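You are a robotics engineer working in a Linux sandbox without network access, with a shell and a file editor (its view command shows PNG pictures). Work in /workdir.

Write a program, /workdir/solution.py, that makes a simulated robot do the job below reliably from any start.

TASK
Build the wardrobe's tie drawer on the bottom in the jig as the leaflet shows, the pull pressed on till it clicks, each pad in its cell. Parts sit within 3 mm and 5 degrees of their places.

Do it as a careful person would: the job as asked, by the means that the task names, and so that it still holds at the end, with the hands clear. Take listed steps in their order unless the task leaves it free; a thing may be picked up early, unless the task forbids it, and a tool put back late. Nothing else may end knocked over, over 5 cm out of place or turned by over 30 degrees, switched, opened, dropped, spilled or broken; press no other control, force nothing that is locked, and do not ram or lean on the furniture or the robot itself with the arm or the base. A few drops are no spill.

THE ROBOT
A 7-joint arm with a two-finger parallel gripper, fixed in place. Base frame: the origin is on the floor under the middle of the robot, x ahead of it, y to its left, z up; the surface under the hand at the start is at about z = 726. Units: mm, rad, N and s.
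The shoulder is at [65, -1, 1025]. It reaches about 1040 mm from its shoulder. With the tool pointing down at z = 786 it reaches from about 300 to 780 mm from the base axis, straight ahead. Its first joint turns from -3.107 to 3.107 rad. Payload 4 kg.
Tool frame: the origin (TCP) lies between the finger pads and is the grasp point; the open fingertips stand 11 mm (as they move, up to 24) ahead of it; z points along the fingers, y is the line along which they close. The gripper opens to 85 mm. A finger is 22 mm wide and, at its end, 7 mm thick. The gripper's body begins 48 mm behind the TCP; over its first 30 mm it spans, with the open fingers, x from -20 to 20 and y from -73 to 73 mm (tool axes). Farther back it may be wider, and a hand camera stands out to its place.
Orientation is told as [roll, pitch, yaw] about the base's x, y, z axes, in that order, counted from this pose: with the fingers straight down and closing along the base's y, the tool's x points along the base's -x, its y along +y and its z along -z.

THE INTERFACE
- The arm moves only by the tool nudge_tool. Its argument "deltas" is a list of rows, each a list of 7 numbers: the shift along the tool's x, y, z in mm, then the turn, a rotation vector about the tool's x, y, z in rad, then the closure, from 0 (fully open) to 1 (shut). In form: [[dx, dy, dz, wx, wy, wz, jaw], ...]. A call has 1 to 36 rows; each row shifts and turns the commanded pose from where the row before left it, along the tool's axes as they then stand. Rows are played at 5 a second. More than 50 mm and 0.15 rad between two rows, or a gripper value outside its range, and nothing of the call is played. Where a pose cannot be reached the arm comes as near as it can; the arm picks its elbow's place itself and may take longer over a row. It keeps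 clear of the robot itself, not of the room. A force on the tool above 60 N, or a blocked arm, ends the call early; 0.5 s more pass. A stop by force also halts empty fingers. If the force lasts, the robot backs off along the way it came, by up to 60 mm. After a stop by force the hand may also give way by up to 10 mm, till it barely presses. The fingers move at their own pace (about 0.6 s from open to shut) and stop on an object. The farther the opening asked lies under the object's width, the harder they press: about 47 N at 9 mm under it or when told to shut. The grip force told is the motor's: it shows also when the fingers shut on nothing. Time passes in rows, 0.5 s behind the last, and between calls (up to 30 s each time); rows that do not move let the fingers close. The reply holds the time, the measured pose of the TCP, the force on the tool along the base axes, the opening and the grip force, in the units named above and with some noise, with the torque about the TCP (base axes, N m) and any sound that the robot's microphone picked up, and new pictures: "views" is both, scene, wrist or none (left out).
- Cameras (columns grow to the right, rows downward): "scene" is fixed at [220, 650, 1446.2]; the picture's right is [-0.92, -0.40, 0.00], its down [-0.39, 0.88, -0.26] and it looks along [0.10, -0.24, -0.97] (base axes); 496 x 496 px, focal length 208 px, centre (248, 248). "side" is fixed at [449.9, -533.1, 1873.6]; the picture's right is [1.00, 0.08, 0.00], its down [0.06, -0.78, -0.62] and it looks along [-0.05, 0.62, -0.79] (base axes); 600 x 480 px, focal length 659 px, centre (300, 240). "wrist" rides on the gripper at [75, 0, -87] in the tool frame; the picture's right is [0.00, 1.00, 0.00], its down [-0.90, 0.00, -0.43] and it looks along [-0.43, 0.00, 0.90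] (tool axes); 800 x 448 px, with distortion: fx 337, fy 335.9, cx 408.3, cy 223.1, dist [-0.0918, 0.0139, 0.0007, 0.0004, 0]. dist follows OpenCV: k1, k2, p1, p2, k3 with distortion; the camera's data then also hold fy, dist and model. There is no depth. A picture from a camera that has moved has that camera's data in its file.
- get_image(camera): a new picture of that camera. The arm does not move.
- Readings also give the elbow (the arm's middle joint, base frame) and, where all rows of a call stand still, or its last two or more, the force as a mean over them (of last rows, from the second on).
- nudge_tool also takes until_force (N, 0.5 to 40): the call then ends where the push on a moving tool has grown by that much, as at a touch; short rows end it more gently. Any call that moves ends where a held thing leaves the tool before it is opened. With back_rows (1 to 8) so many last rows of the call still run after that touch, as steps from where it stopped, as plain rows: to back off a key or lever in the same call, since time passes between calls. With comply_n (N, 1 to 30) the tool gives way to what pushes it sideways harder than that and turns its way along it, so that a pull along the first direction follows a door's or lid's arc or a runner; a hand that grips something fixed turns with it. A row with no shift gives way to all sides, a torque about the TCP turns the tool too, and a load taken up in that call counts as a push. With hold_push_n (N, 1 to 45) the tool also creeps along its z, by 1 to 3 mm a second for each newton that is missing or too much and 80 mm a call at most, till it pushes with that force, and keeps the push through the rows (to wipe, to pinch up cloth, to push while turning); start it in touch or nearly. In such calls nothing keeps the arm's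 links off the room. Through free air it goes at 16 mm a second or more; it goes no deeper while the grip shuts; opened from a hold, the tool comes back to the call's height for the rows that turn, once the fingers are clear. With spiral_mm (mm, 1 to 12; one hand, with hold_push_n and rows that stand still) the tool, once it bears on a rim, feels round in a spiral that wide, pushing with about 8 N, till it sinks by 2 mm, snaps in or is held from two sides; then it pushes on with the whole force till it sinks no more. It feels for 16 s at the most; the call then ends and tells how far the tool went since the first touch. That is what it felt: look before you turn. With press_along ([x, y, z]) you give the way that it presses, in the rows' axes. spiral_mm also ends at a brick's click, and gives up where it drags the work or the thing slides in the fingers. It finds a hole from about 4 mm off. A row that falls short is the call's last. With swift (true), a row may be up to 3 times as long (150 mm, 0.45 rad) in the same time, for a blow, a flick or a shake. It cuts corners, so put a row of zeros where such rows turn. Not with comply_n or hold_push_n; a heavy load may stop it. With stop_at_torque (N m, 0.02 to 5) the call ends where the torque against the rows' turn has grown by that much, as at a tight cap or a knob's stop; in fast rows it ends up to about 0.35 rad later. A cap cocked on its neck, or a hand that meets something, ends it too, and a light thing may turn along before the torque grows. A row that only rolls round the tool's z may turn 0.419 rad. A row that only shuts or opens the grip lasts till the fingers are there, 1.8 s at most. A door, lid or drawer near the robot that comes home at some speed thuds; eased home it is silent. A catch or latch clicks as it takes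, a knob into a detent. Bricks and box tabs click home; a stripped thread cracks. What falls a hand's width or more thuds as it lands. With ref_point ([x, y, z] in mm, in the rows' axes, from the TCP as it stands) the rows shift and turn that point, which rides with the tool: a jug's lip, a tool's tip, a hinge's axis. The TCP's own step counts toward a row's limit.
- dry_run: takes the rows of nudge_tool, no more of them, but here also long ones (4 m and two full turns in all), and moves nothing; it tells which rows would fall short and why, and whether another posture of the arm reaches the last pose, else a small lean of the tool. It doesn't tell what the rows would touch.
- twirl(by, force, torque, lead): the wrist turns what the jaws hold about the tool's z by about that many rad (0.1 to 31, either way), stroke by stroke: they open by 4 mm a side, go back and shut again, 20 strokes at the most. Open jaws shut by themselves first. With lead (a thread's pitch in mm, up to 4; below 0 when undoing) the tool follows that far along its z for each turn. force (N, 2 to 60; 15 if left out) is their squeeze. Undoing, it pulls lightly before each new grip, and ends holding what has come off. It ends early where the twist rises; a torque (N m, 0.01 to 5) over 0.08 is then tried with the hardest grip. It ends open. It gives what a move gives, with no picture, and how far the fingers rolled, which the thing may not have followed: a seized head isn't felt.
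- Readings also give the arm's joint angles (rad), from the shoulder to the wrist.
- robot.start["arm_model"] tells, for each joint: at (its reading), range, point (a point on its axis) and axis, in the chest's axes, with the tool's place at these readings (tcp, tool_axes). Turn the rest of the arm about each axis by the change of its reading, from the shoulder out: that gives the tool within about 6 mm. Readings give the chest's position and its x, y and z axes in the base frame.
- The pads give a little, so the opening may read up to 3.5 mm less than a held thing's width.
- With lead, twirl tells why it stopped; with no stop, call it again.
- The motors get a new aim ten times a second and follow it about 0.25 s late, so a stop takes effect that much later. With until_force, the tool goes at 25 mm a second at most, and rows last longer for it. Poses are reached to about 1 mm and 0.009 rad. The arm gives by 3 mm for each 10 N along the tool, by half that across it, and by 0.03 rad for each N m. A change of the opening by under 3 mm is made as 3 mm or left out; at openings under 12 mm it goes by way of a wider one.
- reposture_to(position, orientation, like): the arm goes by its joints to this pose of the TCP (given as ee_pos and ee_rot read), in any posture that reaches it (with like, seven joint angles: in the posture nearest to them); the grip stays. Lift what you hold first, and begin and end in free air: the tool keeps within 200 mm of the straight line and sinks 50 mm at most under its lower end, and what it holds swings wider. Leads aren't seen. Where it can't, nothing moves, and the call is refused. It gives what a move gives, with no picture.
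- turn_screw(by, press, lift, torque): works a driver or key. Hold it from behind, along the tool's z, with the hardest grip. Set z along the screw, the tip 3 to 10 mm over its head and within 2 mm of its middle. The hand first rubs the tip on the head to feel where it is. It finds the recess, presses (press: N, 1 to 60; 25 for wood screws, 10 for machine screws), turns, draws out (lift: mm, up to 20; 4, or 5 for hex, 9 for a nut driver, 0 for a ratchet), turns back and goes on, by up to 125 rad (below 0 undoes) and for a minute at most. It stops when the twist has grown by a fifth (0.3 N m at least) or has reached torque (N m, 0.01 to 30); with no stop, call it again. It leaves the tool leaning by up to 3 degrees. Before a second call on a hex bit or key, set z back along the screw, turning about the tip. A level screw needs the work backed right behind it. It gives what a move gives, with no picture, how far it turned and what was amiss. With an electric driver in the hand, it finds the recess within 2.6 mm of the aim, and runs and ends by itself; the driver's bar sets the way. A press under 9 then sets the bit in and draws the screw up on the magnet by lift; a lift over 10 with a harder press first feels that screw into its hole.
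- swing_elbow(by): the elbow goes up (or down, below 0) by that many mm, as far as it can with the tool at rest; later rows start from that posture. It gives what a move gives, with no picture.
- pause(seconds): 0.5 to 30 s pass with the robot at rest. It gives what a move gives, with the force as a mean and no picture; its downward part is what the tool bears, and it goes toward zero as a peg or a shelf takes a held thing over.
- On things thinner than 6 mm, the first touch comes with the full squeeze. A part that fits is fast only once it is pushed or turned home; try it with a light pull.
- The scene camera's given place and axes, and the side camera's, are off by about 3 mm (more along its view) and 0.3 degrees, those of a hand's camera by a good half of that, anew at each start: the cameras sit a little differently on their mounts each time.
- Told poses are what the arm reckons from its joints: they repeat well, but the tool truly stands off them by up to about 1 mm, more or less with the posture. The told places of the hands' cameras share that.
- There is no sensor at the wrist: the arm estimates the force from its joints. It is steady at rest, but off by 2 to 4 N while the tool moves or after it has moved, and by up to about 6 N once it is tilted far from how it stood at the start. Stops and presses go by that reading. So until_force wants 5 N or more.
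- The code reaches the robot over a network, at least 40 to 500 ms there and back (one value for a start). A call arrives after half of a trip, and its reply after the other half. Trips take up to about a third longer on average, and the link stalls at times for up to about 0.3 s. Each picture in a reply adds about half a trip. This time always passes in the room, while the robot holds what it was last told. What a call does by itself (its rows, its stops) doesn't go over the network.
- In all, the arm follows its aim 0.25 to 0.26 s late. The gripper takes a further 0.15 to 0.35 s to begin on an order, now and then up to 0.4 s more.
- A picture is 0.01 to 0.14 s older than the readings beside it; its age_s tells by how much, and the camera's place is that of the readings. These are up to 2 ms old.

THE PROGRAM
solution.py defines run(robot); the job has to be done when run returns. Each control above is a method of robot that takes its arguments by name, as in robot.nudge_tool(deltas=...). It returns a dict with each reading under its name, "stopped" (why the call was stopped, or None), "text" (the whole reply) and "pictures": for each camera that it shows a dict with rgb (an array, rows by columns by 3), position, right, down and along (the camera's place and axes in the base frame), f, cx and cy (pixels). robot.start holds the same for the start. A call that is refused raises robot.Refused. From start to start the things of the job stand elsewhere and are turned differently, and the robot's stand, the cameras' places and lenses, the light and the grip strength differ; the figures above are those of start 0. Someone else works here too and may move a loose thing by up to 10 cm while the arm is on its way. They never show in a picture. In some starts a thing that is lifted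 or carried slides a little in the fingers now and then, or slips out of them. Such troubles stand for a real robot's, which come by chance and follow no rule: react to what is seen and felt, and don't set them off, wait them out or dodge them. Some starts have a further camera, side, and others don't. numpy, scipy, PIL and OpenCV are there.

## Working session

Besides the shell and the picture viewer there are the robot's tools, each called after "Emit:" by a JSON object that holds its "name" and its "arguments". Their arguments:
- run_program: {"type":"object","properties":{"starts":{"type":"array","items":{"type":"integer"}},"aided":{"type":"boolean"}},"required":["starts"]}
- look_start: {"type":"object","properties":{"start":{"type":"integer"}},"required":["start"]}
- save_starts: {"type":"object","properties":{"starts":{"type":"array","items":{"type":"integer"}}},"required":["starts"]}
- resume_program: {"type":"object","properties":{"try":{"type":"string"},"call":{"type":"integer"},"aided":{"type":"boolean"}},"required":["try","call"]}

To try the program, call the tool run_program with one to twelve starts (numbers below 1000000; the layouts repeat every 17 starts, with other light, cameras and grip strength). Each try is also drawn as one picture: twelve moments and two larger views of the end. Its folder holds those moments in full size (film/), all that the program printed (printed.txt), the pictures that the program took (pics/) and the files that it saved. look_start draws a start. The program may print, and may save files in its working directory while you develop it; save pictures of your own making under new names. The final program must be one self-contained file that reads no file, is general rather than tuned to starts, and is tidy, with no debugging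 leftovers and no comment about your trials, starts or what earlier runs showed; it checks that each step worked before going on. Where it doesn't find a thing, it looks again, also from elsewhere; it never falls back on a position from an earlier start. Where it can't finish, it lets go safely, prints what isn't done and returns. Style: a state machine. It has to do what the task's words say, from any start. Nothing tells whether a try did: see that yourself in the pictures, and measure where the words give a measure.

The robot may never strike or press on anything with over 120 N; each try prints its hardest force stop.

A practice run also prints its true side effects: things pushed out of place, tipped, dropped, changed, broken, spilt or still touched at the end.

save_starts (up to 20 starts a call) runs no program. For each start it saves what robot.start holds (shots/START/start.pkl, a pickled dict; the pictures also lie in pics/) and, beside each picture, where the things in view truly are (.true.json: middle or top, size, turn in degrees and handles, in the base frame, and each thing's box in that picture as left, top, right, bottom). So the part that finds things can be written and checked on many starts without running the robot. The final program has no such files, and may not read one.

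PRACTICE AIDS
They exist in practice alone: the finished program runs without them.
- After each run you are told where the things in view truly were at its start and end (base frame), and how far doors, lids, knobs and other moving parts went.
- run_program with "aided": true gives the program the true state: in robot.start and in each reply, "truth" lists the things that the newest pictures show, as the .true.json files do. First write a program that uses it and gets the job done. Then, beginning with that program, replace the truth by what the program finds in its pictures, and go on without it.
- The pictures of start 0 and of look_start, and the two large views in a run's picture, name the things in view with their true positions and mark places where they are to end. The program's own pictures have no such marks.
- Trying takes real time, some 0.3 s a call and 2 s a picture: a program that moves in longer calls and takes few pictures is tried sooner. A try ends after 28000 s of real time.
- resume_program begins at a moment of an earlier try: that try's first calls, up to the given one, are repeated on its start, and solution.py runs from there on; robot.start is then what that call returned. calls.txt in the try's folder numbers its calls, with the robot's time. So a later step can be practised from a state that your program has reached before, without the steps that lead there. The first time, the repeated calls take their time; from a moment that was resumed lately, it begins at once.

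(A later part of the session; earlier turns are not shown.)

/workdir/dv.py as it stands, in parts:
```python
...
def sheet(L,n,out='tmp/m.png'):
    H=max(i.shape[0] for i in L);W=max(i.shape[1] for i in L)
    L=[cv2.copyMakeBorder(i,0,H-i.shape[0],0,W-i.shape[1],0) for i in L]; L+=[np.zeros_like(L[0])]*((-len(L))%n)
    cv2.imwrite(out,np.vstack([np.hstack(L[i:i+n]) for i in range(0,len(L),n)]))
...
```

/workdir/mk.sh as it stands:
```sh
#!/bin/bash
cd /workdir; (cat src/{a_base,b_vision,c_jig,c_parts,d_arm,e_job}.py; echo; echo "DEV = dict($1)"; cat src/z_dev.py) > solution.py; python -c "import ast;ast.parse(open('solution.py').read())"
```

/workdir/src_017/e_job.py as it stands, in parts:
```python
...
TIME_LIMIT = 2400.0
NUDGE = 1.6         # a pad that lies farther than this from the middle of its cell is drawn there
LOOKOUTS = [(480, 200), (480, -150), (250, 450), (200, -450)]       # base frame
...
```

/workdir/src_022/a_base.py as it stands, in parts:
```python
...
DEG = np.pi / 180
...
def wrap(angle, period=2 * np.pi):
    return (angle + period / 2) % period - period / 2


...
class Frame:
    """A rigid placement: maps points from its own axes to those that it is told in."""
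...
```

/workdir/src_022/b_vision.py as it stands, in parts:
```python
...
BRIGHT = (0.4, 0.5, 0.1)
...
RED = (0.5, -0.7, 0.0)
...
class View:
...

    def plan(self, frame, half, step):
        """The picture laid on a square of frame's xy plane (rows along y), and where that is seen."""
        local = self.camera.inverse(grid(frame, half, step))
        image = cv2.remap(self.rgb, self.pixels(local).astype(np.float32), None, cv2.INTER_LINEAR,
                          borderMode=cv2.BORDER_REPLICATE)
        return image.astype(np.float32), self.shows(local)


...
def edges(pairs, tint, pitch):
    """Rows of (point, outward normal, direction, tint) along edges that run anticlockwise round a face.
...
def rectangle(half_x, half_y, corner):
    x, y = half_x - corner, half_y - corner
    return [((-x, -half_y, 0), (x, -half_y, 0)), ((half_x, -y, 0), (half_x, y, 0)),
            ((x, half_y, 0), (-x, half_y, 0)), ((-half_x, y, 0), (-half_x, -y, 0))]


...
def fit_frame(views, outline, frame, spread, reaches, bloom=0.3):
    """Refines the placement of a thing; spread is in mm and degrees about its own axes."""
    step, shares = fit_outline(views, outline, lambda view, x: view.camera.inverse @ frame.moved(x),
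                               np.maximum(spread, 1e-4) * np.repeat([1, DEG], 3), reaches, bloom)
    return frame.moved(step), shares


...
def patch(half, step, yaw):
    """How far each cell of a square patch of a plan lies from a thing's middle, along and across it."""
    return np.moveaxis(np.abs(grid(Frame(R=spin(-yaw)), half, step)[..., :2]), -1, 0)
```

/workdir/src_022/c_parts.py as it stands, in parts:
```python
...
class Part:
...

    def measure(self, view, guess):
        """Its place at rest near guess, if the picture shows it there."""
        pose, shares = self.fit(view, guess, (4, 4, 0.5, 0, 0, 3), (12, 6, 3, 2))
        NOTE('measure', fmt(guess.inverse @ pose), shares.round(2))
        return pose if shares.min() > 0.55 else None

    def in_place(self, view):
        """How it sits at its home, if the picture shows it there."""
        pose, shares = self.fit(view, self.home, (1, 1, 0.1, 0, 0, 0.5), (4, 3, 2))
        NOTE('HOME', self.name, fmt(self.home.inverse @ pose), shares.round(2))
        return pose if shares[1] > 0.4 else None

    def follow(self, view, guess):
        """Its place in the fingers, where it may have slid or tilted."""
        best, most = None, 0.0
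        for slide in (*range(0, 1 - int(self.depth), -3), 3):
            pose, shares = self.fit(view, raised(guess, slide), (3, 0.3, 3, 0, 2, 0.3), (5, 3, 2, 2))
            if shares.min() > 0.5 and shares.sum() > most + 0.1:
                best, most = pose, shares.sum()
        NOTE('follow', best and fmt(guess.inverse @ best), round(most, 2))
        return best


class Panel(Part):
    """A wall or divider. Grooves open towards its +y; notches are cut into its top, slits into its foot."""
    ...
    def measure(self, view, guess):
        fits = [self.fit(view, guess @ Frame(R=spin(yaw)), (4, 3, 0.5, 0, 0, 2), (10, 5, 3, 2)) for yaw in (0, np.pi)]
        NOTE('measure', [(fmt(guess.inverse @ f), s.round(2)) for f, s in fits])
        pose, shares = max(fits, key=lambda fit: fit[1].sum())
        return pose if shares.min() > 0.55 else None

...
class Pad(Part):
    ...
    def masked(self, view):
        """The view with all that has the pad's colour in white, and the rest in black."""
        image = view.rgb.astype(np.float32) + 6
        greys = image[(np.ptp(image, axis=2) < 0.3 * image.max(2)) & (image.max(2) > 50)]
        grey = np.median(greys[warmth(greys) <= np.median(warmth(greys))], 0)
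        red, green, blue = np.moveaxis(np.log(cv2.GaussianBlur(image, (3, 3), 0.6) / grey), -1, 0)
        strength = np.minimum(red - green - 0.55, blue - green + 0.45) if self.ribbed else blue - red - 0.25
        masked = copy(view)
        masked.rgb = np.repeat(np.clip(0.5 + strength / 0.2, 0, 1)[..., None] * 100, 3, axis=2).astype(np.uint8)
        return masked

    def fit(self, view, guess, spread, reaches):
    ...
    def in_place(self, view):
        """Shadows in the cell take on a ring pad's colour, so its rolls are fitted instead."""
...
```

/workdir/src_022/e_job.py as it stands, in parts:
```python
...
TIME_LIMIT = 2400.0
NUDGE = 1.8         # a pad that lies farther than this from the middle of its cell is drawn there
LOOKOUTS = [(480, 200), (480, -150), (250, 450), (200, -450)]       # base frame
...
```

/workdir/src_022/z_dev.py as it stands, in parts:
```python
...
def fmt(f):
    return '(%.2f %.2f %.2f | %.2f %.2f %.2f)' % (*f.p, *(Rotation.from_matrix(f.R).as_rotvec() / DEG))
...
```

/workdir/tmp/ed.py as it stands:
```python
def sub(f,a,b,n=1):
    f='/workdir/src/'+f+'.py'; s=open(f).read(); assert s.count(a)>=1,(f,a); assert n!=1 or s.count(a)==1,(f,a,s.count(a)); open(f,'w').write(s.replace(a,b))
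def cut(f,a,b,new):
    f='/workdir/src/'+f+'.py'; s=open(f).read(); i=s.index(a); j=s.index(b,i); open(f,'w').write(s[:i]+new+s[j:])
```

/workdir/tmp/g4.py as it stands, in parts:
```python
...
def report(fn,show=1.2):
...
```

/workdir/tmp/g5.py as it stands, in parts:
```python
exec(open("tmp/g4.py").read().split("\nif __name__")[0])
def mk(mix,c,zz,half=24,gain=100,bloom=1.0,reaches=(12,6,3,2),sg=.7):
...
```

View /workdir/tmp/m.png

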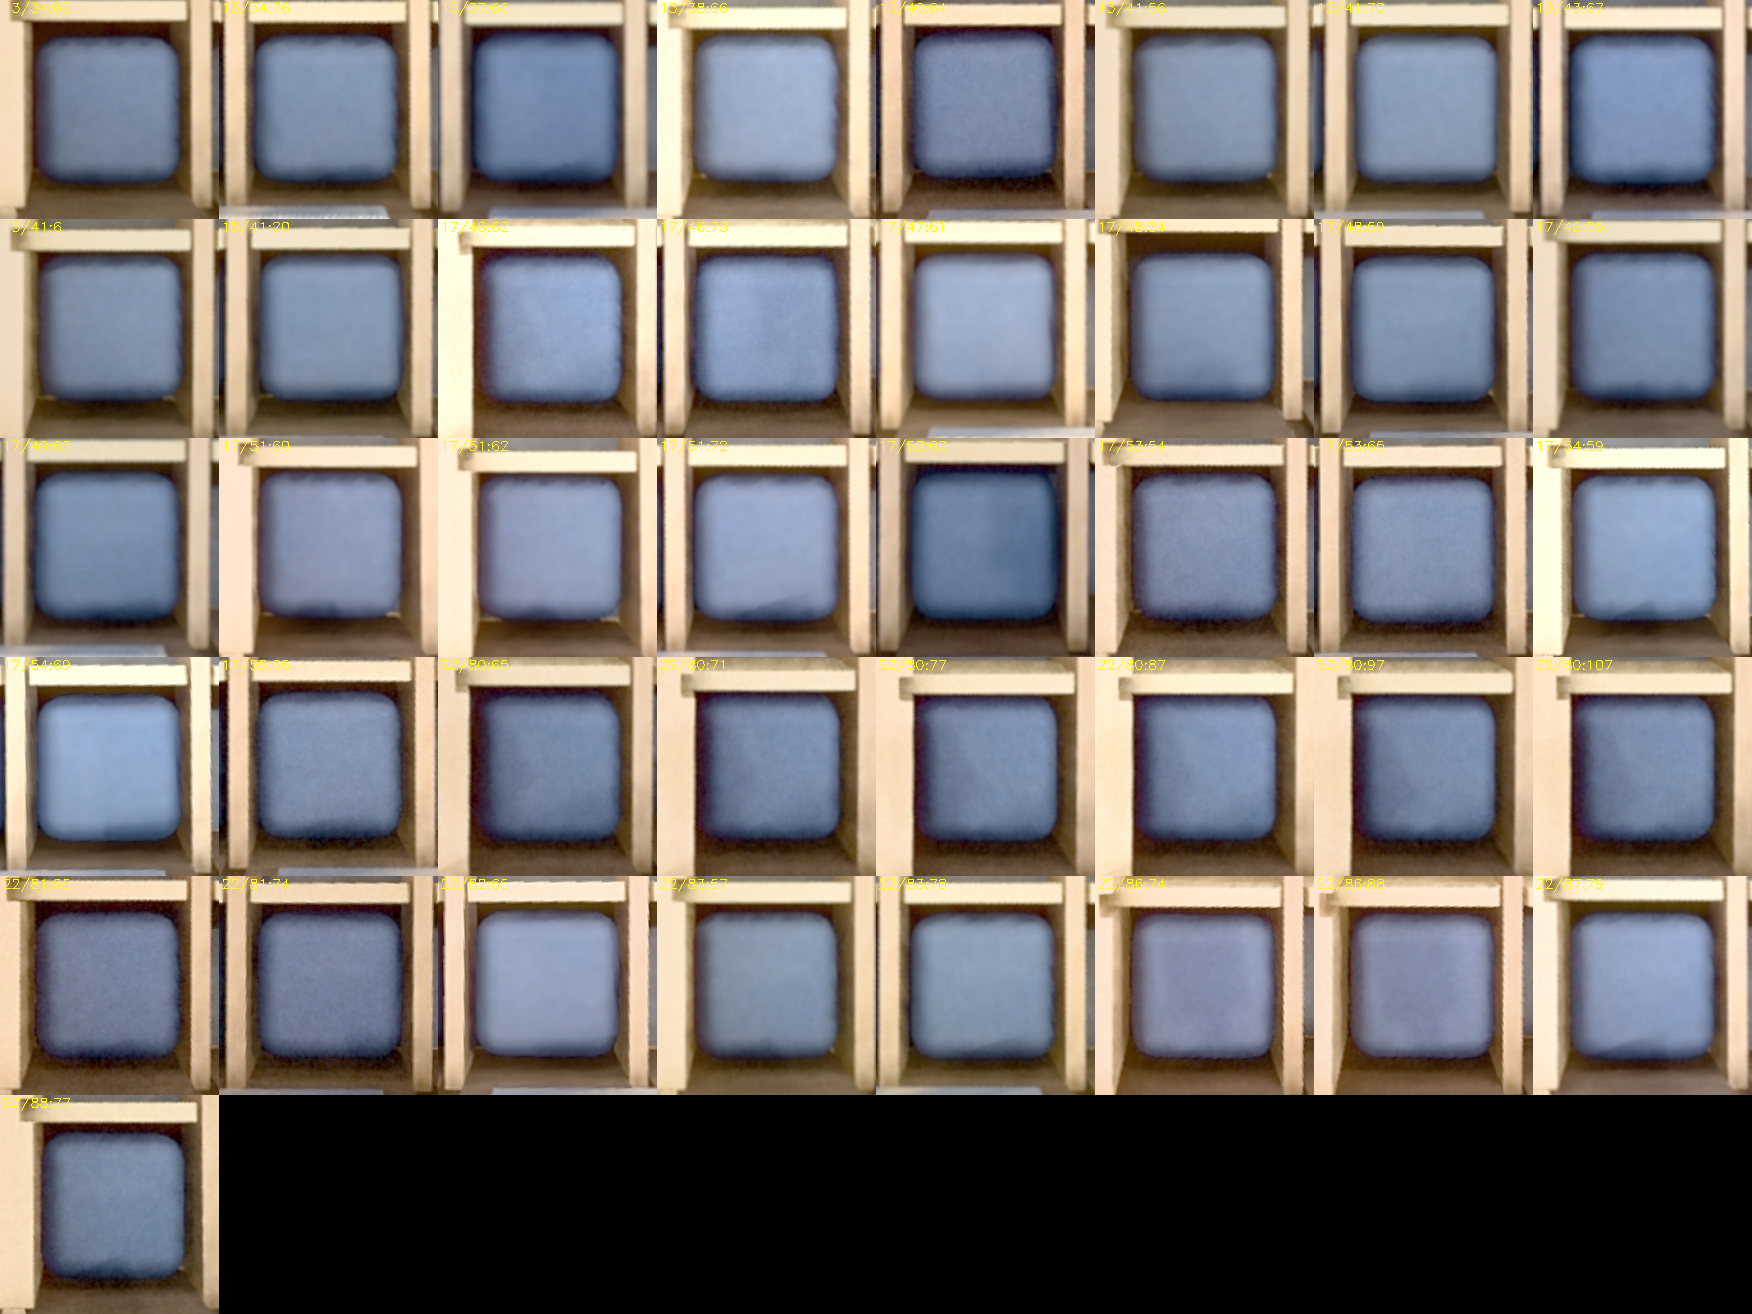

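```bash
cd /workdir; cat > tmp/g7.py <<'E'
exec(open("tmp/g5.py").read().split("\nif __name__")[0])
R=[]
for d in D:
    if d['p'].ribbed or (d['run'] in('022_start80','022_start86') and d['k']>75): continue
    p=d['p']; im=d['v'].plan(Frame(p.home.p+[*d['e'][:2],-9.3+d['e'][2]]),32,.25)[0]; n=len(im)//2; row=[]
    for j in range(4):
        pr=np.rot90(im,j)[n-44:n+44,n+72:].mean(0); t=18+np.arange(len(pr))*.25
        f=np.log(pr+12)@[-.5,-.5,1]; g=gaussian_filter1d(f,2,order=1); row.append(t[np.argmin(g)]-24)
    R.append((d,row))
    if 'left' in d['name']: print(d['run'],d['k'],d['e'].round(1),d['sight'].round(),np.round(row,1))
for n in ('left','middle','right'):
    A=np.array([r for d,r in R if n in d['name']]); print(n,np.median(A,0),A.std(0).round(2))
E
python tmp/g7.py
```

```text
013_start34 62 [ 0.6 -0.4  0.5] [-16.  29. 193.] [-0.2  0.5  0.5  1.2]
013_start37 60 [ 1.8 -0.1 -0.2] [-12.  34. 195.] [0.2 1.2 1.8 1.5]
013_start38 66 [ 0.5  0.2 -0.6] [-11.  31. 198.] [0.5 0.8 0.  1. ]
013_start40 58 [ 1.3  0.9 -0.7] [ -5.  33. 193.] [0.2 1.8 0.2 0.2]
013_start41 56 [-0.2  1.3  0.3] [-10.  35. 196.] [ 0.8  1.  -0.5  1. ]
013_start43 59 [-0.1  2.5  0.5] [-18.  31. 196.] [ 1.   0.2 -0.2  1.8]
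015_start41 6 [-0.2  2.7  0.3] [ -9.  31. 180.] [ 0.8  0.2 -0.5  0.8]
016_start41 14 [1.9 4.8 0.3] [ -9.  31. 180.] [ 5.5 -1.5  5.2  5. ]
017_start46 62 [-1.5  0.2  0.9] [-28.  57. 173.] [ 1.2  1.  -1.2  1.5]
017_start47 55 [ 1.  -0.   0.6] [ -8.  30. 181.] [0.  1.  0.2 0.8]
017_start48 54 [ 1.7 -3.3 -0.3] [ -8.  32. 184.] [0.  1.2 0.8 0.8]
017_start48 55 [ 0.3  1.  -0.3] [ -7.  31. 184.] [0.5 1.  0.  1. ]
017_start49 55 [-0.  -0.7 -0.6] [-15.  26. 182.] [1.  1.5 0.  0.8]
017_start51 59 [-0.2  0.2 -0.3] [-17.  28. 183.] [ 1.5  0.8 -0.5  1. ]
017_start51 60 [-2.3  0.9 -0.3] [-18.  28. 183.] [ 1.   1.  -1.2  0.5]
017_start51 61 [ 0.5 -0.5 -0.3] [-18.  28. 183.] [0.8 1.  0.5 0.8]
017_start51 62 [-2.3  2.4 -0.3] [-17.  28. 183.] [ 1.5 -0.2 -1.5  1. ]
017_start52 56 [-0.  -0.1 -0.1] [ -8.  62. 172.] [0.5 1.  0.  2. ]
017_start53 54 [-0.3  0.2  0.2] [ -8.  31. 183.] [0.5 0.8 0.  1. ]
017_start54 58 [-1.9 -0.4 -0.5] [-14.  29. 182.] [ 1.   0.2 -1.   1.5]
017_start54 59 [-0.9  1.6 -0.5] [-13.  28. 182.] [ 1.2  0.2 -1.   1.5]
017_start55 62 [-1.5  0.5  1.1] [-12.  29. 178.] [ 1.2  0.8 -1.5  0.5]
022_start80 65 [-0.2 -0.5 -1.2] [-30.  60. 178.] [ 1.5  0.5 -1.2  2.8]
022_start80 66 [-2.2  1.6 -1.2] [-31.  59. 178.] [ 1.8 -0.8 -1.8  2. ]
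022_start80 71 [-2.2  1.6 -1.2] [-31.  60. 178.] [ 1.8 -0.8 -1.8  2. ]
022_start80 72 [-2.2  2.6 -1.2] [-30.  60. 178.] [ 1.2 -1.5 -1.8  2.2]
022_start81 55 [ 0.6 -0.1 -1. ] [ -8.  29. 179.] [0.  0.5 0.5 1.2]
022_start82 59 [ 0.6 -0.2 -1.6] [ -5.  31. 182.] [0.  0.8 0.8 1. ]
022_start83 56 [ 2.4 -1.9  0.8] [-16.  28. 181.] [-0.5  0.2  2.   1. ]
022_start83 57 [-1.2  0.2  0.8] [-15.  28. 181.] [ 0.   0.5 -0.8  0.8]
022_start86 69 [ 0.9  1.1 -0.4] [ -6.  63. 173.] [-0.2 -0.5  0.2  1.8]
022_start86 74 [ 0.9  1.1 -0.4] [ -5.  63. 173.] [ 0.  -0.5  0.2  1.8]
022_start87 79 [ 0.1  0.  -0.3] [-10.  29. 183.] [0.8 0.5 0.  1.8]
022_start88 77 [-2.5 -1.  -1.3] [-13.  28. 183.] [ 1.8  0.  -1.8  1.8]
022_start88 78 [-2.5  0.  -1.3] [-12.  27. 184.] [ 2.   0.  -1.8  1.5]
left [0.75 0.5  0.   1.25] [1.03 0.76 1.34 0.83]
middle [0.5  0.75 0.5  1.  ] [0.49 0.64 0.52 0.43]
right [0.25 1.   0.25 1.25] [0.61 0.64 0.7  0.69]
```

```bash
cd /workdir; cat > tmp/g8.py <<'E'
exec(open("tmp/g5.py").read().split("\nif __name__")[0])
L=[]
for key in [('017_start51',59),('017_start51',60),('022_start88',77),('022_start83',56),('016_start41',14),('013_start41',70)]:
    d=[d for d in D if (d['run'],d['k'])==key][0]; p=d['p']
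    im=d['v'].plan(Frame(p.home.p+[0,0,-9.3+d['e'][2]]),36,.125)[0][::-1,:,::-1]; im=np.uint8(255*(im/255)**.5).copy(); n=len(im)//2
    for x in (-24,24):
        for t in range(-14,15,4):
            cv2.circle(im,(int(n+8*(x+d['e'][0])),int(n-8*(t+d['e'][1]))),1,(0,255,0),-1); cv2.circle(im,(int(n+8*(t+d['e'][0])),int(n-8*(x+d['e'][1]))),1,(0,255,0),-1)
    cv2.putText(im,str(key)+str(d['e'].round(1)),(2,12),0,.45,(0,0,255),1); L.append(im)
sheet(L,3)
E
python tmp/g8.py
```

```text
(no output)
```

View /workdir/tmp/m.png

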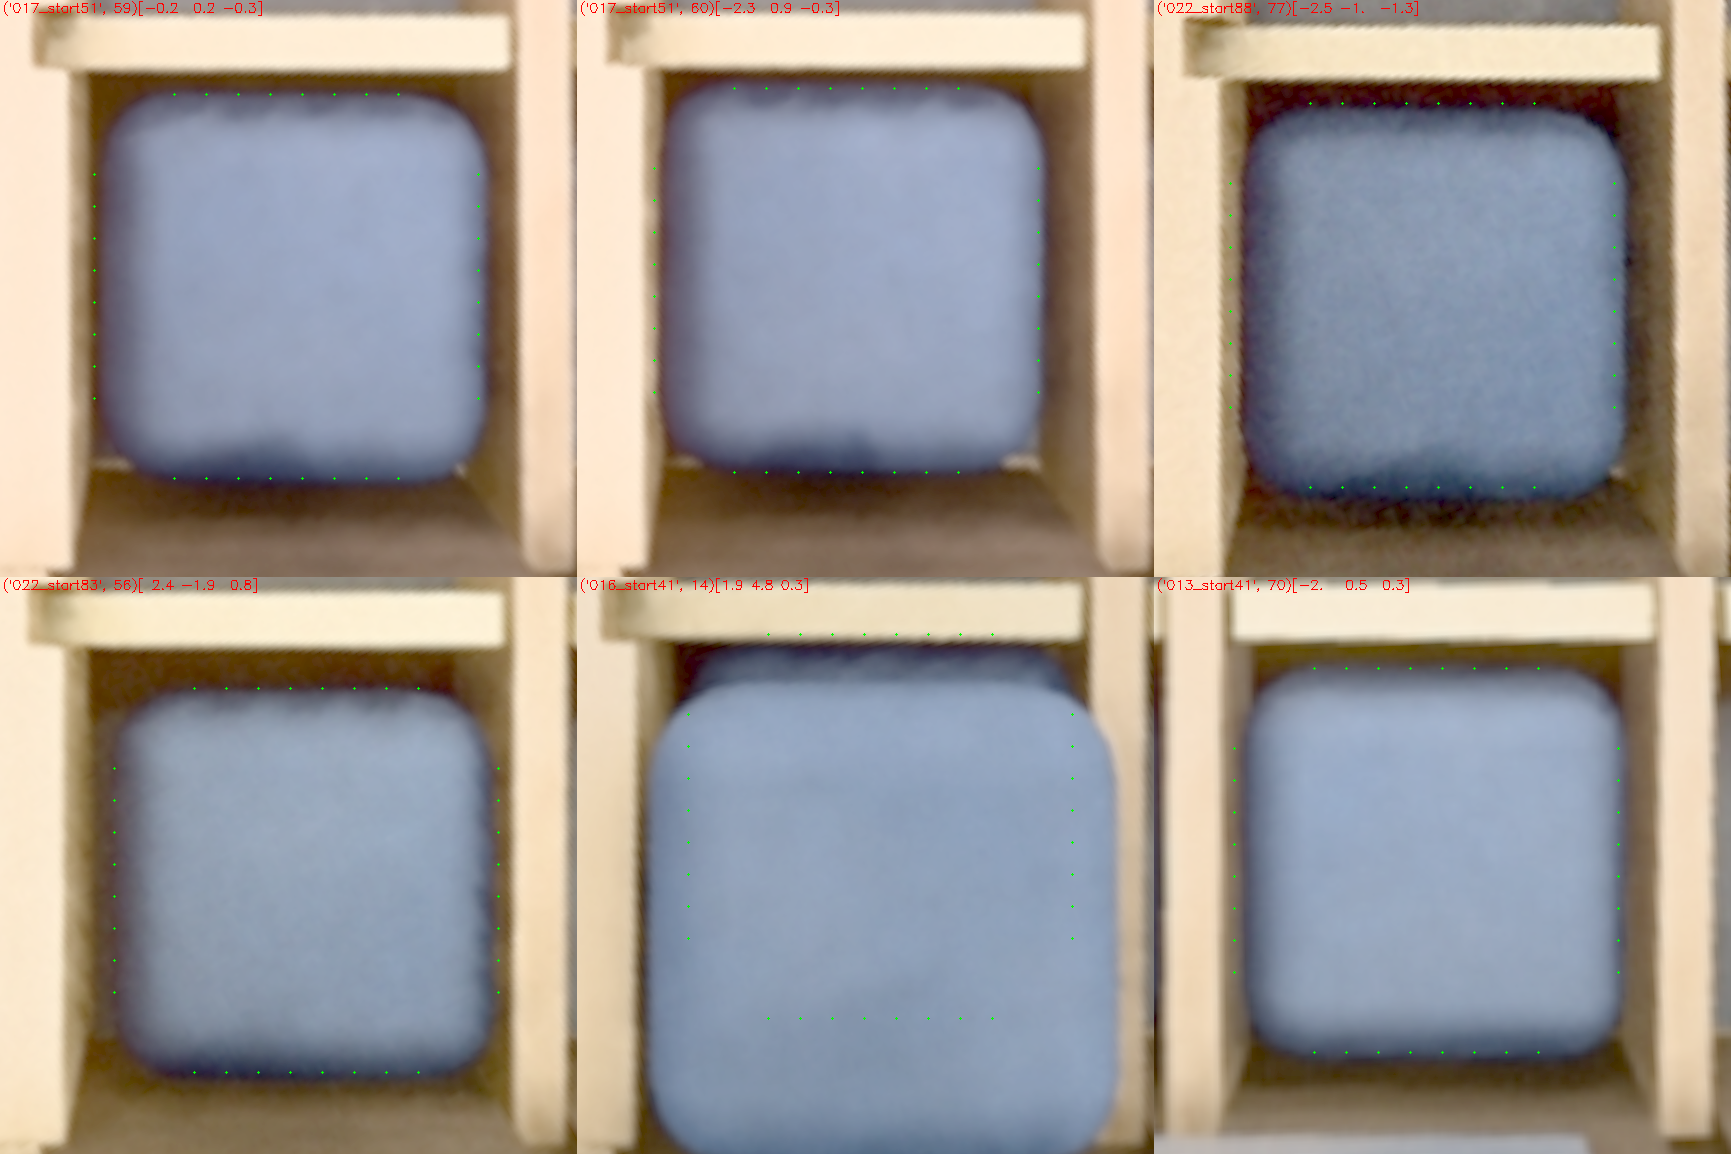

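```bash
cd /workdir; cat > tmp/e1.py <<'E'
exec(open('tmp/ed.py').read())
cut('c_parts','''    def in_place(self, view):
        """Shadows in the cell''','''    def measure(self, view, guess):
        """A ring''','''    def in_place(self, view):
        """In the shade of its cell only a cushion's upper rim shows well, or a ring pad's rolls."""
        if self.masked(view).plan(self.home, 14, 2.0)[0].mean() < 60:
            return None
        if self.ribbed:
            rim = np.vstack([edges(np.add(rectangle(22.8, 6.6, 3), (0, y, -2.5)), RED, 1.5) for y in (-16, 0, 16)])
        else:
            rim = edges(np.add(rectangle(24.4, 24.4, 10), (0, 0, -self.rounding)), BRIGHT, 1.5)
            blueness = np.log(cv2.GaussianBlur(view.rgb + np.float32(12), (0, 0), 0.7)) @ np.float32([-50, -50, 100])
            view = view.painted(blueness)
        reaches = (7, 4, 2) if self.ribbed else (12, 6, 3, 2)
        pose, shares = fit_frame([view], lambda eye: rim, self.home, (3, 3, 10, 0, 0, 3), reaches, bloom=0.7)
        NOTE('HOME', self.name, fmt(self.home.inverse @ pose), shares.round(2))
        if shares.mean() < 0.5 or np.any(np.abs(pose.p - self.home.p) > (6, 7, 12)):
            return None
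        return fit_frame([view], lambda eye: rim, self.home, (3, 3, 0.1, 0, 0, 3), reaches, bloom=0.7)[0]

''')
sub('c_parts','''        masked = copy(view)
        masked.rgb = np.repeat(np.clip(0.5 + strength / 0.2, 0, 1)[..., None] * 100, 3, axis=2).astype(np.uint8)
        return masked
''','''        return view.painted(np.clip(50 + 500 * strength, 0, 100))
''')
sub('b_vision','''    def plan(self, frame''','''    def painted(self, shades):
        """The same view with a grey picture in place of its own."""
        view = copy(self)
        view.rgb = np.dstack([shades.astype(np.float32)] * 3)
        return view

    def plan(self, frame''')
E
python tmp/e1.py; cat > tmp/g9.py <<'E'
exec(open("tmp/g4.py").read().split("\nif __name__")[0])
D=[d for d in D if (d['run'],d['k'])!=('016_start41',14)]
Z=[]
def NOTE(*a):
    if a[0]=='HOME': Z.append([float(x) for x in a[2][1:].split()[:3]]+list(a[3]))
report(lambda p,v:p.in_place(v),1.7)
Z=np.array(Z); n=sum(not d['p'].ribbed for d in D)
for z in (Z[:n],Z[n:]): print(np.percentile(z,[0,5,50,95,100],axis=0).round(2))
for sh in ((0,0,-12),(0,0,-20),(0,0,-34),(10,0,0),(0,10,0),(0,-10,0),(0,16,0),(8,8,-15),(58.5,0,0),(0,62,0)):
    c=[0,0]; m=[0,0]
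    for d in D[::3]:
        p=copy(d['p']); s=d['sight']; p.home=Frame(p.home.p+sh,p.home.R); c[p.ribbed]+=p.in_place(d['v']) is not None; m[p.ribbed]+=1
    print(sh,c,m)
E
python tmp/g9.py
```

```text
   013_start40 74 right watch cushion true [ 1.   0.3 -0.7] err [-1.2  1.7 -0.1] sight [  4.  35. 193.]
   022_start80 66 left watch cushion true [-2.2  1.6 -1.2] err [ 1.8 -0.9  0.1] sight [-31.  59. 178.]
   022_start80 71 left watch cushion true [-2.2  1.6 -1.2] err [ 1.8 -1.  -0. ] sight [-31.  60. 178.]
   022_start80 72 left watch cushion true [-2.2  2.6 -1.2] err [ 1.5 -1.6 -0.1] sight [-30.  60. 178.]
   022_start80 77 left watch cushion true [-2.2  2.6 -1.2] err [ 1.3 -1.7  0.1] sight [-30.  59. 178.]
   022_start80 82 left watch cushion true [-2.2  2.6 -1.2] err [ 1.1 -1.6  0.1] sight [-30.  60. 177.]
   022_start80 87 left watch cushion true [-2.2  2.6 -1.2] err [ 1.4 -1.6 -0.1] sight [-30.  61. 177.]
   022_start80 92 left watch cushion true [-2.2  2.6 -1.2] err [ 1.5 -1.6 -0.1] sight [-30.  60. 178.]
   022_start80 97 left watch cushion true [-2.2  2.6 -1.2] err [ 1.5 -1.5 -0. ] sight [-30.  57. 178.]
   022_start80 102 left watch cushion true [-2.2  2.6 -1.2] err [ 1.4 -1.8  0. ] sight [-29.  58. 178.]
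   022_start80 107 left watch cushion true [-2.2  2.6 -1.2] err [ 1.5 -1.5  0.3] sight [-29.  58. 177.]
   022_start80 112 left watch cushion true [-2.2  2.6 -1.2] err [ 1.3 -1.7  0.2] sight [-29.  58. 178.]
   022_start88 77 left watch cushion true [-2.5 -1.  -1.3] err [ 1.8 -0.4 -0.4] sight [-13.  28. 183.]
   022_start88 78 left watch cushion true [-2.5  0.  -1.3] err [ 1.8 -0.3  0.1] sight [-12.  27. 184.]
cushion 81 [ 0.33 -0.24 -0.1 ] [0.77 0.73 0.43]
  NONE 013_start34 96 near ring pad
  NONE 013_start37 81 near ring pad
   013_start40 95 far ring pad true [ 1.  -2.7 -0.7] err [-0.9  1.7  0.4] sight [  6.  32. 194.]
  NONE 017_start51 85 far ring pad
  NONE 017_start52 68 near ring pad
  NONE 017_start54 74 near ring pad
  NONE 017_start54 79 far ring pad
ring 30 [-0.12 -0.08 -0.05] [0.58 0.74 0.29]
[[-0.92 -2.67 -6.27  0.53  0.5 ]
 [-0.66 -1.4  -5.77  0.84  0.5 ]
 [ 0.18  0.12 -0.05  1.    1.  ]
 [ 0.98  1.82  3.34  1.    1.  ]
 [ 1.37  2.14  5.46  1.    1.  ]]
[[-2.38 -1.24 -7.81  0.    0.02]
 [-1.54 -1.   -2.14  0.44  0.04]
 [-0.34  0.8   2.68  0.97  0.36]
 [ 1.09  2.56  7.61  1.    0.57]
 [ 1.91  3.97 10.43  1.    0.58]]Traceback (most recent call last):
  File "/workdir/tmp/g9.py", line 12, in <module>
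    p=copy(d['p']); s=d['sight']; p.home=Frame(p.home.p+sh,p.home.R); c[p.ribbed]+=p.in_place(d['v']) is not None; m[p.ribbed]+=1
                                                                                   ~~~~~~~~~~^^^^^^^^
  File "<string>", line 375, in in_place
  File "/workdir/tmp/g9.py", line 5, in NOTE
    if a[0]=='HOME': Z.append([float(x) for x in a[2][1:].split()[:3]]+list(a[3]))
                     ^^^^^^^^
AttributeError: 'numpy.ndarray' object has no attribute 'append'
```

```bash
cd /workdir; cat mock.py | head -30; cat > tmp/g10.py <<'E'
exec(open("tmp/g4.py").read().split("\nif __name__")[0])
D=[d for d in D if d['p'].ribbed]
for half in (23,24):
 for name,fn in (('mask',lambda p,v:p.masked(v)),('r-g',lambda p,v:v.painted(np.log(cv2.GaussianBlur(v.rgb+np.float32(12),(0,0),.7))@np.float32([100,-100,0]))),
   ('r+b-2g',lambda p,v:v.painted(np.log(cv2.GaussianBlur(v.rgb+np.float32(12),(0,0),.7))@np.float32([100,-200,100]))),
   ('r',lambda p,v:v.painted(np.log(cv2.GaussianBlur(v.rgb+np.float32(12),(0,0),.7))@np.float32([100,-130,30])))):
    Z=[];E=[]
    for d in D:
        p=d['p']; rim=edges(np.add(rectangle(half,half,6),(0,0,-p.rounding)),BRIGHT,1.5); v=fn(p,d['v'])
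        q,s=fit_frame([v],lambda e:rim,p.home,(3,3,10,0,0,3),(12,6,3,2),bloom=.7); Z.append([*(q.p-p.home.p),s.mean()])
        q,s=fit_frame([v],lambda e:rim,p.home,(3,3,.1,0,0,3),(12,6,3,2),bloom=.7); E.append([*(q.p-p.home.p-d['e'])[:2],wrap(q.yaw-d['a']*DEG,np.pi/2)/DEG])
    print(half,name,np.percentile(Z,[0,50,100],axis=0).round(1).tolist(),np.mean(E,0).round(2),np.std(E,0).round(2),np.abs(E).max(0).round(1))
E
python tmp/g10.py
```

```text
import pickle,sys,json,glob,time
src=open('solution.py').read(); exec(src)
np.set_printoptions(suppress=True)
def mock(s):
    st=pickle.load(open(f'shots/{s}/start.pkl','rb')); K=Linkage(st)
    T=[]
    for f in glob.glob(f'shots/{s}/pics/*.true.json'):
        for t in json.load(open(f))['things']:
            if not any(t['centre']==u['centre'] for u in T): T.append(t)
    b=[t for t in T if t['name']=='long divider']; J=Frame.level(*np.mean([t['centre'][:2] for t in b],0),741,(b[0]['yaw']-90)*DEG).moved([-210,0,0,0,0,0])
    loose=[(t['name'],J.inverse@Frame.level(*t['centre'][:2],t['foot_top_z'][1],t['yaw']*DEG)) for t in T]
    class R:
        start=st; Refused=KeyError; t=0; short=0; n=0
        pose=Frame(st['ee_pos'],Rotation.from_euler('xyz',st['ee_rot']).as_matrix()@FINGERS_DOWN); op=85
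        def rep(r,force=0):
            d=dict(st); d.update(ee_pos=r.pose.p,ee_rot=Rotation.from_matrix(r.pose.R@FINGERS_DOWN).as_euler('xyz'),opening=r.op,grasp_force=force,text='',heard='snap',clock=r.t); return d
        def nudge_tool(r,deltas,views,**k):
            bad=0
            for d in deltas:
                assert np.linalg.norm(d[:3])<50 and np.linalg.norm(d[3:6])<.15
                r.pose=r.pose.moved(np.array(d[:6]))
                if any(d[:6]) and r.t>3 and K.posture(r.pose) is None: bad+=1
            if bad: print('   short',bad,job.todo and job.part.name,[n for n in NOTES if n.startswith('##')][-1].split()[1],(J.inverse@r.pose).p.round())
            r.t+=len(deltas)*.2+.8; r.op=85*(1-deltas[-1][6]); f=0; r.n+=views!='none'
            if job.todo and r.op<job.part.size[1]: r.op=job.part.size[1]; f=30
            return r.rep(f)
        def reposture_to(r,position,orientation,like):
            r.pose=Frame(position,Rotation.from_euler('xyz',orientation).as_matrix()@FINGERS_DOWN); r.t+=5; return r.rep()
    g=globals(); g['find_jig']=lambda v:J; g['calibrate']=lambda V,e:(Frame(),e,1)
    def mine(p): return [(i,f) for i,(n,f) in enumerate(loose) if n.split()[-1] in p.name and np.isfinite(ground(f.p))]
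23 mask [[-1.8, -0.6, -1.4, 0.6], [-0.7, 0.7, 4.1, 0.8], [1.3, 4.4, 16.0, 0.9]] [-0.54 -0.33  0.06] [0.76 0.72 0.62] [2.9 2.2 2.1]
23 r-g [[-1.9, -0.2, 6.0, 0.6], [-0.2, 1.8, 7.9, 0.7], [1.6, 4.7, 16.4, 0.9]] [-0.36 -0.16 -0.3 ] [0.6  1.16 0.69] [2.  3.5 2.2]
23 r+b-2g [[-1.9, -0.3, 3.8, 0.6], [-0.4, 1.0, 5.7, 0.8], [1.5, 4.2, 10.9, 0.9]] [-0.34 -0.24 -0.25] [0.66 0.99 0.62] [2.4 2.3 2.3]
23 r [[-1.9, -0.3, 5.5, 0.6], [-0.3, 1.2, 7.0, 0.7], [1.6, 4.5, 15.9, 0.9]] [-0.34 -0.2  -0.34] [0.62 0.89 0.56] [2.1 2.3 1.5]
24 mask [[-2.0, -1.8, -8.6, 0.6], [-0.8, 0.1, -2.7, 0.8], [1.0, 3.6, 10.9, 0.9]] [-0.5   0.04 -0.1 ] [0.76 1.21 0.53] [2.8 3.8 1.2]
24 r-g [[-1.9, -0.8, -0.4, 0.5], [-0.5, 1.1, 3.5, 0.7], [1.6, 3.6, 9.7, 0.9]] [-0.29  0.43 -0.2 ] [0.62 1.09 0.59] [2.  2.5 1.9]
24 r+b-2g [[-2.0, -1.4, -3.4, 0.6], [-0.4, 0.1, -1.0, 0.8], [1.8, 3.2, 9.0, 0.9]] [-0.32  0.02 -0.29] [0.67 1.18 0.69] [2.2 3.4 2.4]
24 r [[-2.0, -1.1, -1.3, 0.5], [-0.4, 0.3, 1.2, 0.7], [1.7, 3.4, 9.4, 0.9]] [-0.31  0.16 -0.29] [0.63 0.99 0.57] [2.1 2.5 1.2]
```

```bash
cd /workdir; cat > tmp/e1.py <<'E'
exec(open('tmp/ed.py').read())
cut('c_parts','''    def in_place(self, view):
        """In the shade''','''    def measure(self, view, guess):
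        """A ring''','''    def in_place(self, view):
        """In the shade of its cell its upper rim shows by its hue; a ring pad's rolls show better still."""
        if self.masked(view).plan(self.home, 14, 2.0)[0].mean() < 60:
            return None
        mix = np.float32([100, -130, 30] if self.ribbed else [-50, -50, 100])
        hue = view.painted(np.log(cv2.GaussianBlur(view.rgb + np.float32(12), (0, 0), 0.7)) @ mix)
        rim = edges(np.add(rectangle(24.4, 24.4, self.rounding + 0.7), (0, 0, -self.rounding)), BRIGHT, 1.5)
        pose, shares = fit_frame([hue], lambda eye: rim, self.home, (3, 3, 10, 0, 0, 3), (12, 6, 3, 2), bloom=0.7)
        NOTE('HOME', self.name, fmt(self.home.inverse @ pose), shares.round(2))
        if shares.mean() < 0.4 or np.any(np.abs(pose.p - self.home.p) > (5, 6.5, 12)):
            return None
        rolls = np.vstack([edges(np.add(rectangle(22.8, 6.6, 3), (0, y, -2.5)), RED, 1.5) for y in (-16, 0, 16)])
        view, outline, reaches = (view, rolls, (7, 4, 2)) if self.ribbed else (hue, rim, (12, 6, 3, 2))
        return fit_frame([view], lambda eye: outline, self.home, (3, 3, 0.1, 0, 0, 3), reaches, bloom=0.7)[0]

''')
sub('e_job','NUDGE = 1.8 ','NUDGE = 1.6 ')
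E
python tmp/e1.py; sed -i 's/^Z=np.array(Z); n=\(.*\)/n=\1; A=np.array(Z)/; s/(Z\[:n\],Z\[n:\])/(A[:n],A[n:])/; s/,1.7)$/,2.2)/' tmp/g9.py; python tmp/g9.py
```

```text
   022_start80 92 left watch cushion true [-2.2  2.6 -1.2] err [ 1.5 -1.6 -0.1] sight [-30.  60. 178.]
   022_start80 102 left watch cushion true [-2.2  2.6 -1.2] err [ 1.4 -1.8  0. ] sight [-29.  58. 178.]
cushion 81 [ 0.33 -0.24 -0.1 ] [0.77 0.73 0.43]
ring 36 [-0.13 -0.04 -0.05] [0.55 0.7  0.31]
[[-0.92 -2.67 -6.27  0.53  0.5 ]
 [-0.66 -1.4  -5.77  0.84  0.5 ]
 [ 0.18  0.12 -0.05  1.    1.  ]
 [ 0.98  1.82  3.34  1.    1.  ]
 [ 1.37  2.14  5.46  1.    1.  ]]
[[-2.12 -1.6  -4.04  0.27  0.5 ]
 [-1.86 -1.33 -3.82  0.32  0.5 ]
 [-0.5   0.18 -1.13  0.64  0.9 ]
 [ 1.    2.93  6.36  0.84  1.  ]
 [ 1.75  2.96  9.72  0.85  1.  ]]
(0, 0, -12) [20, 10] [27, 12]
(0, 0, -20) [0, 0] [27, 12]
(0, 0, -34) [1, 0] [27, 12]
(10, 0, 0) [17, 3] [27, 12]
(0, 10, 0) [20, 11] [27, 12]
(0, -10, 0) [17, 12] [27, 12]
(0, 16, 0) [6, 12] [27, 12]
(8, 8, -15) [3, 1] [27, 12]
(58.5, 0, 0) [1, 0] [27, 12]
(0, 62, 0) [0, 0] [27, 12]
```

```bash
cd /workdir; cat > tmp/g11.py <<'E'
exec(open("tmp/g4.py").read().split("\nif __name__")[0])
D=[d for d in D if (d['run'],d['k'])!=('016_start41',14)]
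for sh in ((0,0,0),(0,0,-12),(0,0,-20),(0,0,-34),(8,0,0),(0,10,0),(0,-10,0),(0,6,-10),(0,-6,-10),(6,0,-10)):
    R=[[],[]]
    for d in D:
        p=d['p']; m=p.masked(d['v']).plan(Frame(p.home.p+sh),32,1.0)[0][...,0]/100; x,y=patch(32,1.0,0)
        R[p.ribbed].append((m[(x<15)&(y<15)].mean(), m[(x>27)|(y>28)].mean()))
    print(sh,[np.percentile(r,[0,10,50,90,100],axis=0).T.round(2).tolist() for r in R])
E
python tmp/g11.py
```

```text
(0, 0, 0) [[[0.96, 1.0, 1.0, 1.0, 1.0], [0.0, 0.0, 0.0, 0.0, 0.0]], [[1.0, 1.0, 1.0, 1.0, 1.0], [0.0, 0.0, 0.0, 0.0, 0.0]]]
(0, 0, -12) [[[0.96, 1.0, 1.0, 1.0, 1.0], [0.0, 0.0, 0.0, 0.0, 0.0]], [[1.0, 1.0, 1.0, 1.0, 1.0], [0.0, 0.0, 0.0, 0.0, 0.0]]]
(0, 0, -20) [[[0.96, 1.0, 1.0, 1.0, 1.0], [0.0, 0.0, 0.0, 0.03, 0.14]], [[1.0, 1.0, 1.0, 1.0, 1.0], [0.0, 0.0, 0.0, 0.02, 0.04]]]
(0, 0, -34) [[[0.97, 1.0, 1.0, 1.0, 1.0], [0.0, 0.08, 0.15, 0.24, 0.32]], [[1.0, 1.0, 1.0, 1.0, 1.0], [0.0, 0.03, 0.19, 0.25, 0.33]]]
(8, 0, 0) [[[0.88, 0.89, 0.99, 1.0, 1.0], [0.0, 0.01, 0.1, 0.14, 0.17]], [[0.93, 0.95, 0.98, 1.0, 1.0], [0.09, 0.13, 0.16, 0.19, 0.2]]]
(0, 10, 0) [[[0.86, 0.93, 0.99, 1.0, 1.0], [0.0, 0.01, 0.09, 0.14, 0.15]], [[0.93, 0.95, 1.0, 1.0, 1.0], [0.0, 0.1, 0.14, 0.16, 0.17]]]
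(0, -10, 0) [[[0.8, 0.81, 0.89, 0.93, 1.0], [0.07, 0.13, 0.15, 0.16, 0.16]], [[0.79, 0.89, 0.92, 0.96, 0.97], [0.16, 0.17, 0.17, 0.34, 0.35]]]
(0, 6, -10) [[[0.96, 0.99, 1.0, 1.0, 1.0], [0.0, 0.02, 0.06, 0.11, 0.16]], [[1.0, 1.0, 1.0, 1.0, 1.0], [0.0, 0.06, 0.09, 0.14, 0.15]]]
(0, -6, -10) [[[0.95, 1.0, 1.0, 1.0, 1.0], [0.0, 0.0, 0.04, 0.08, 0.12]], [[1.0, 1.0, 1.0, 1.0, 1.0], [0.0, 0.0, 0.09, 0.17, 0.18]]]
(6, 0, -10) [[[0.99, 1.0, 1.0, 1.0, 1.0], [0.0, 0.0, 0.03, 0.1, 0.12]], [[0.98, 1.0, 1.0, 1.0, 1.0], [0.07, 0.11, 0.14, 0.17, 0.2]]]
```

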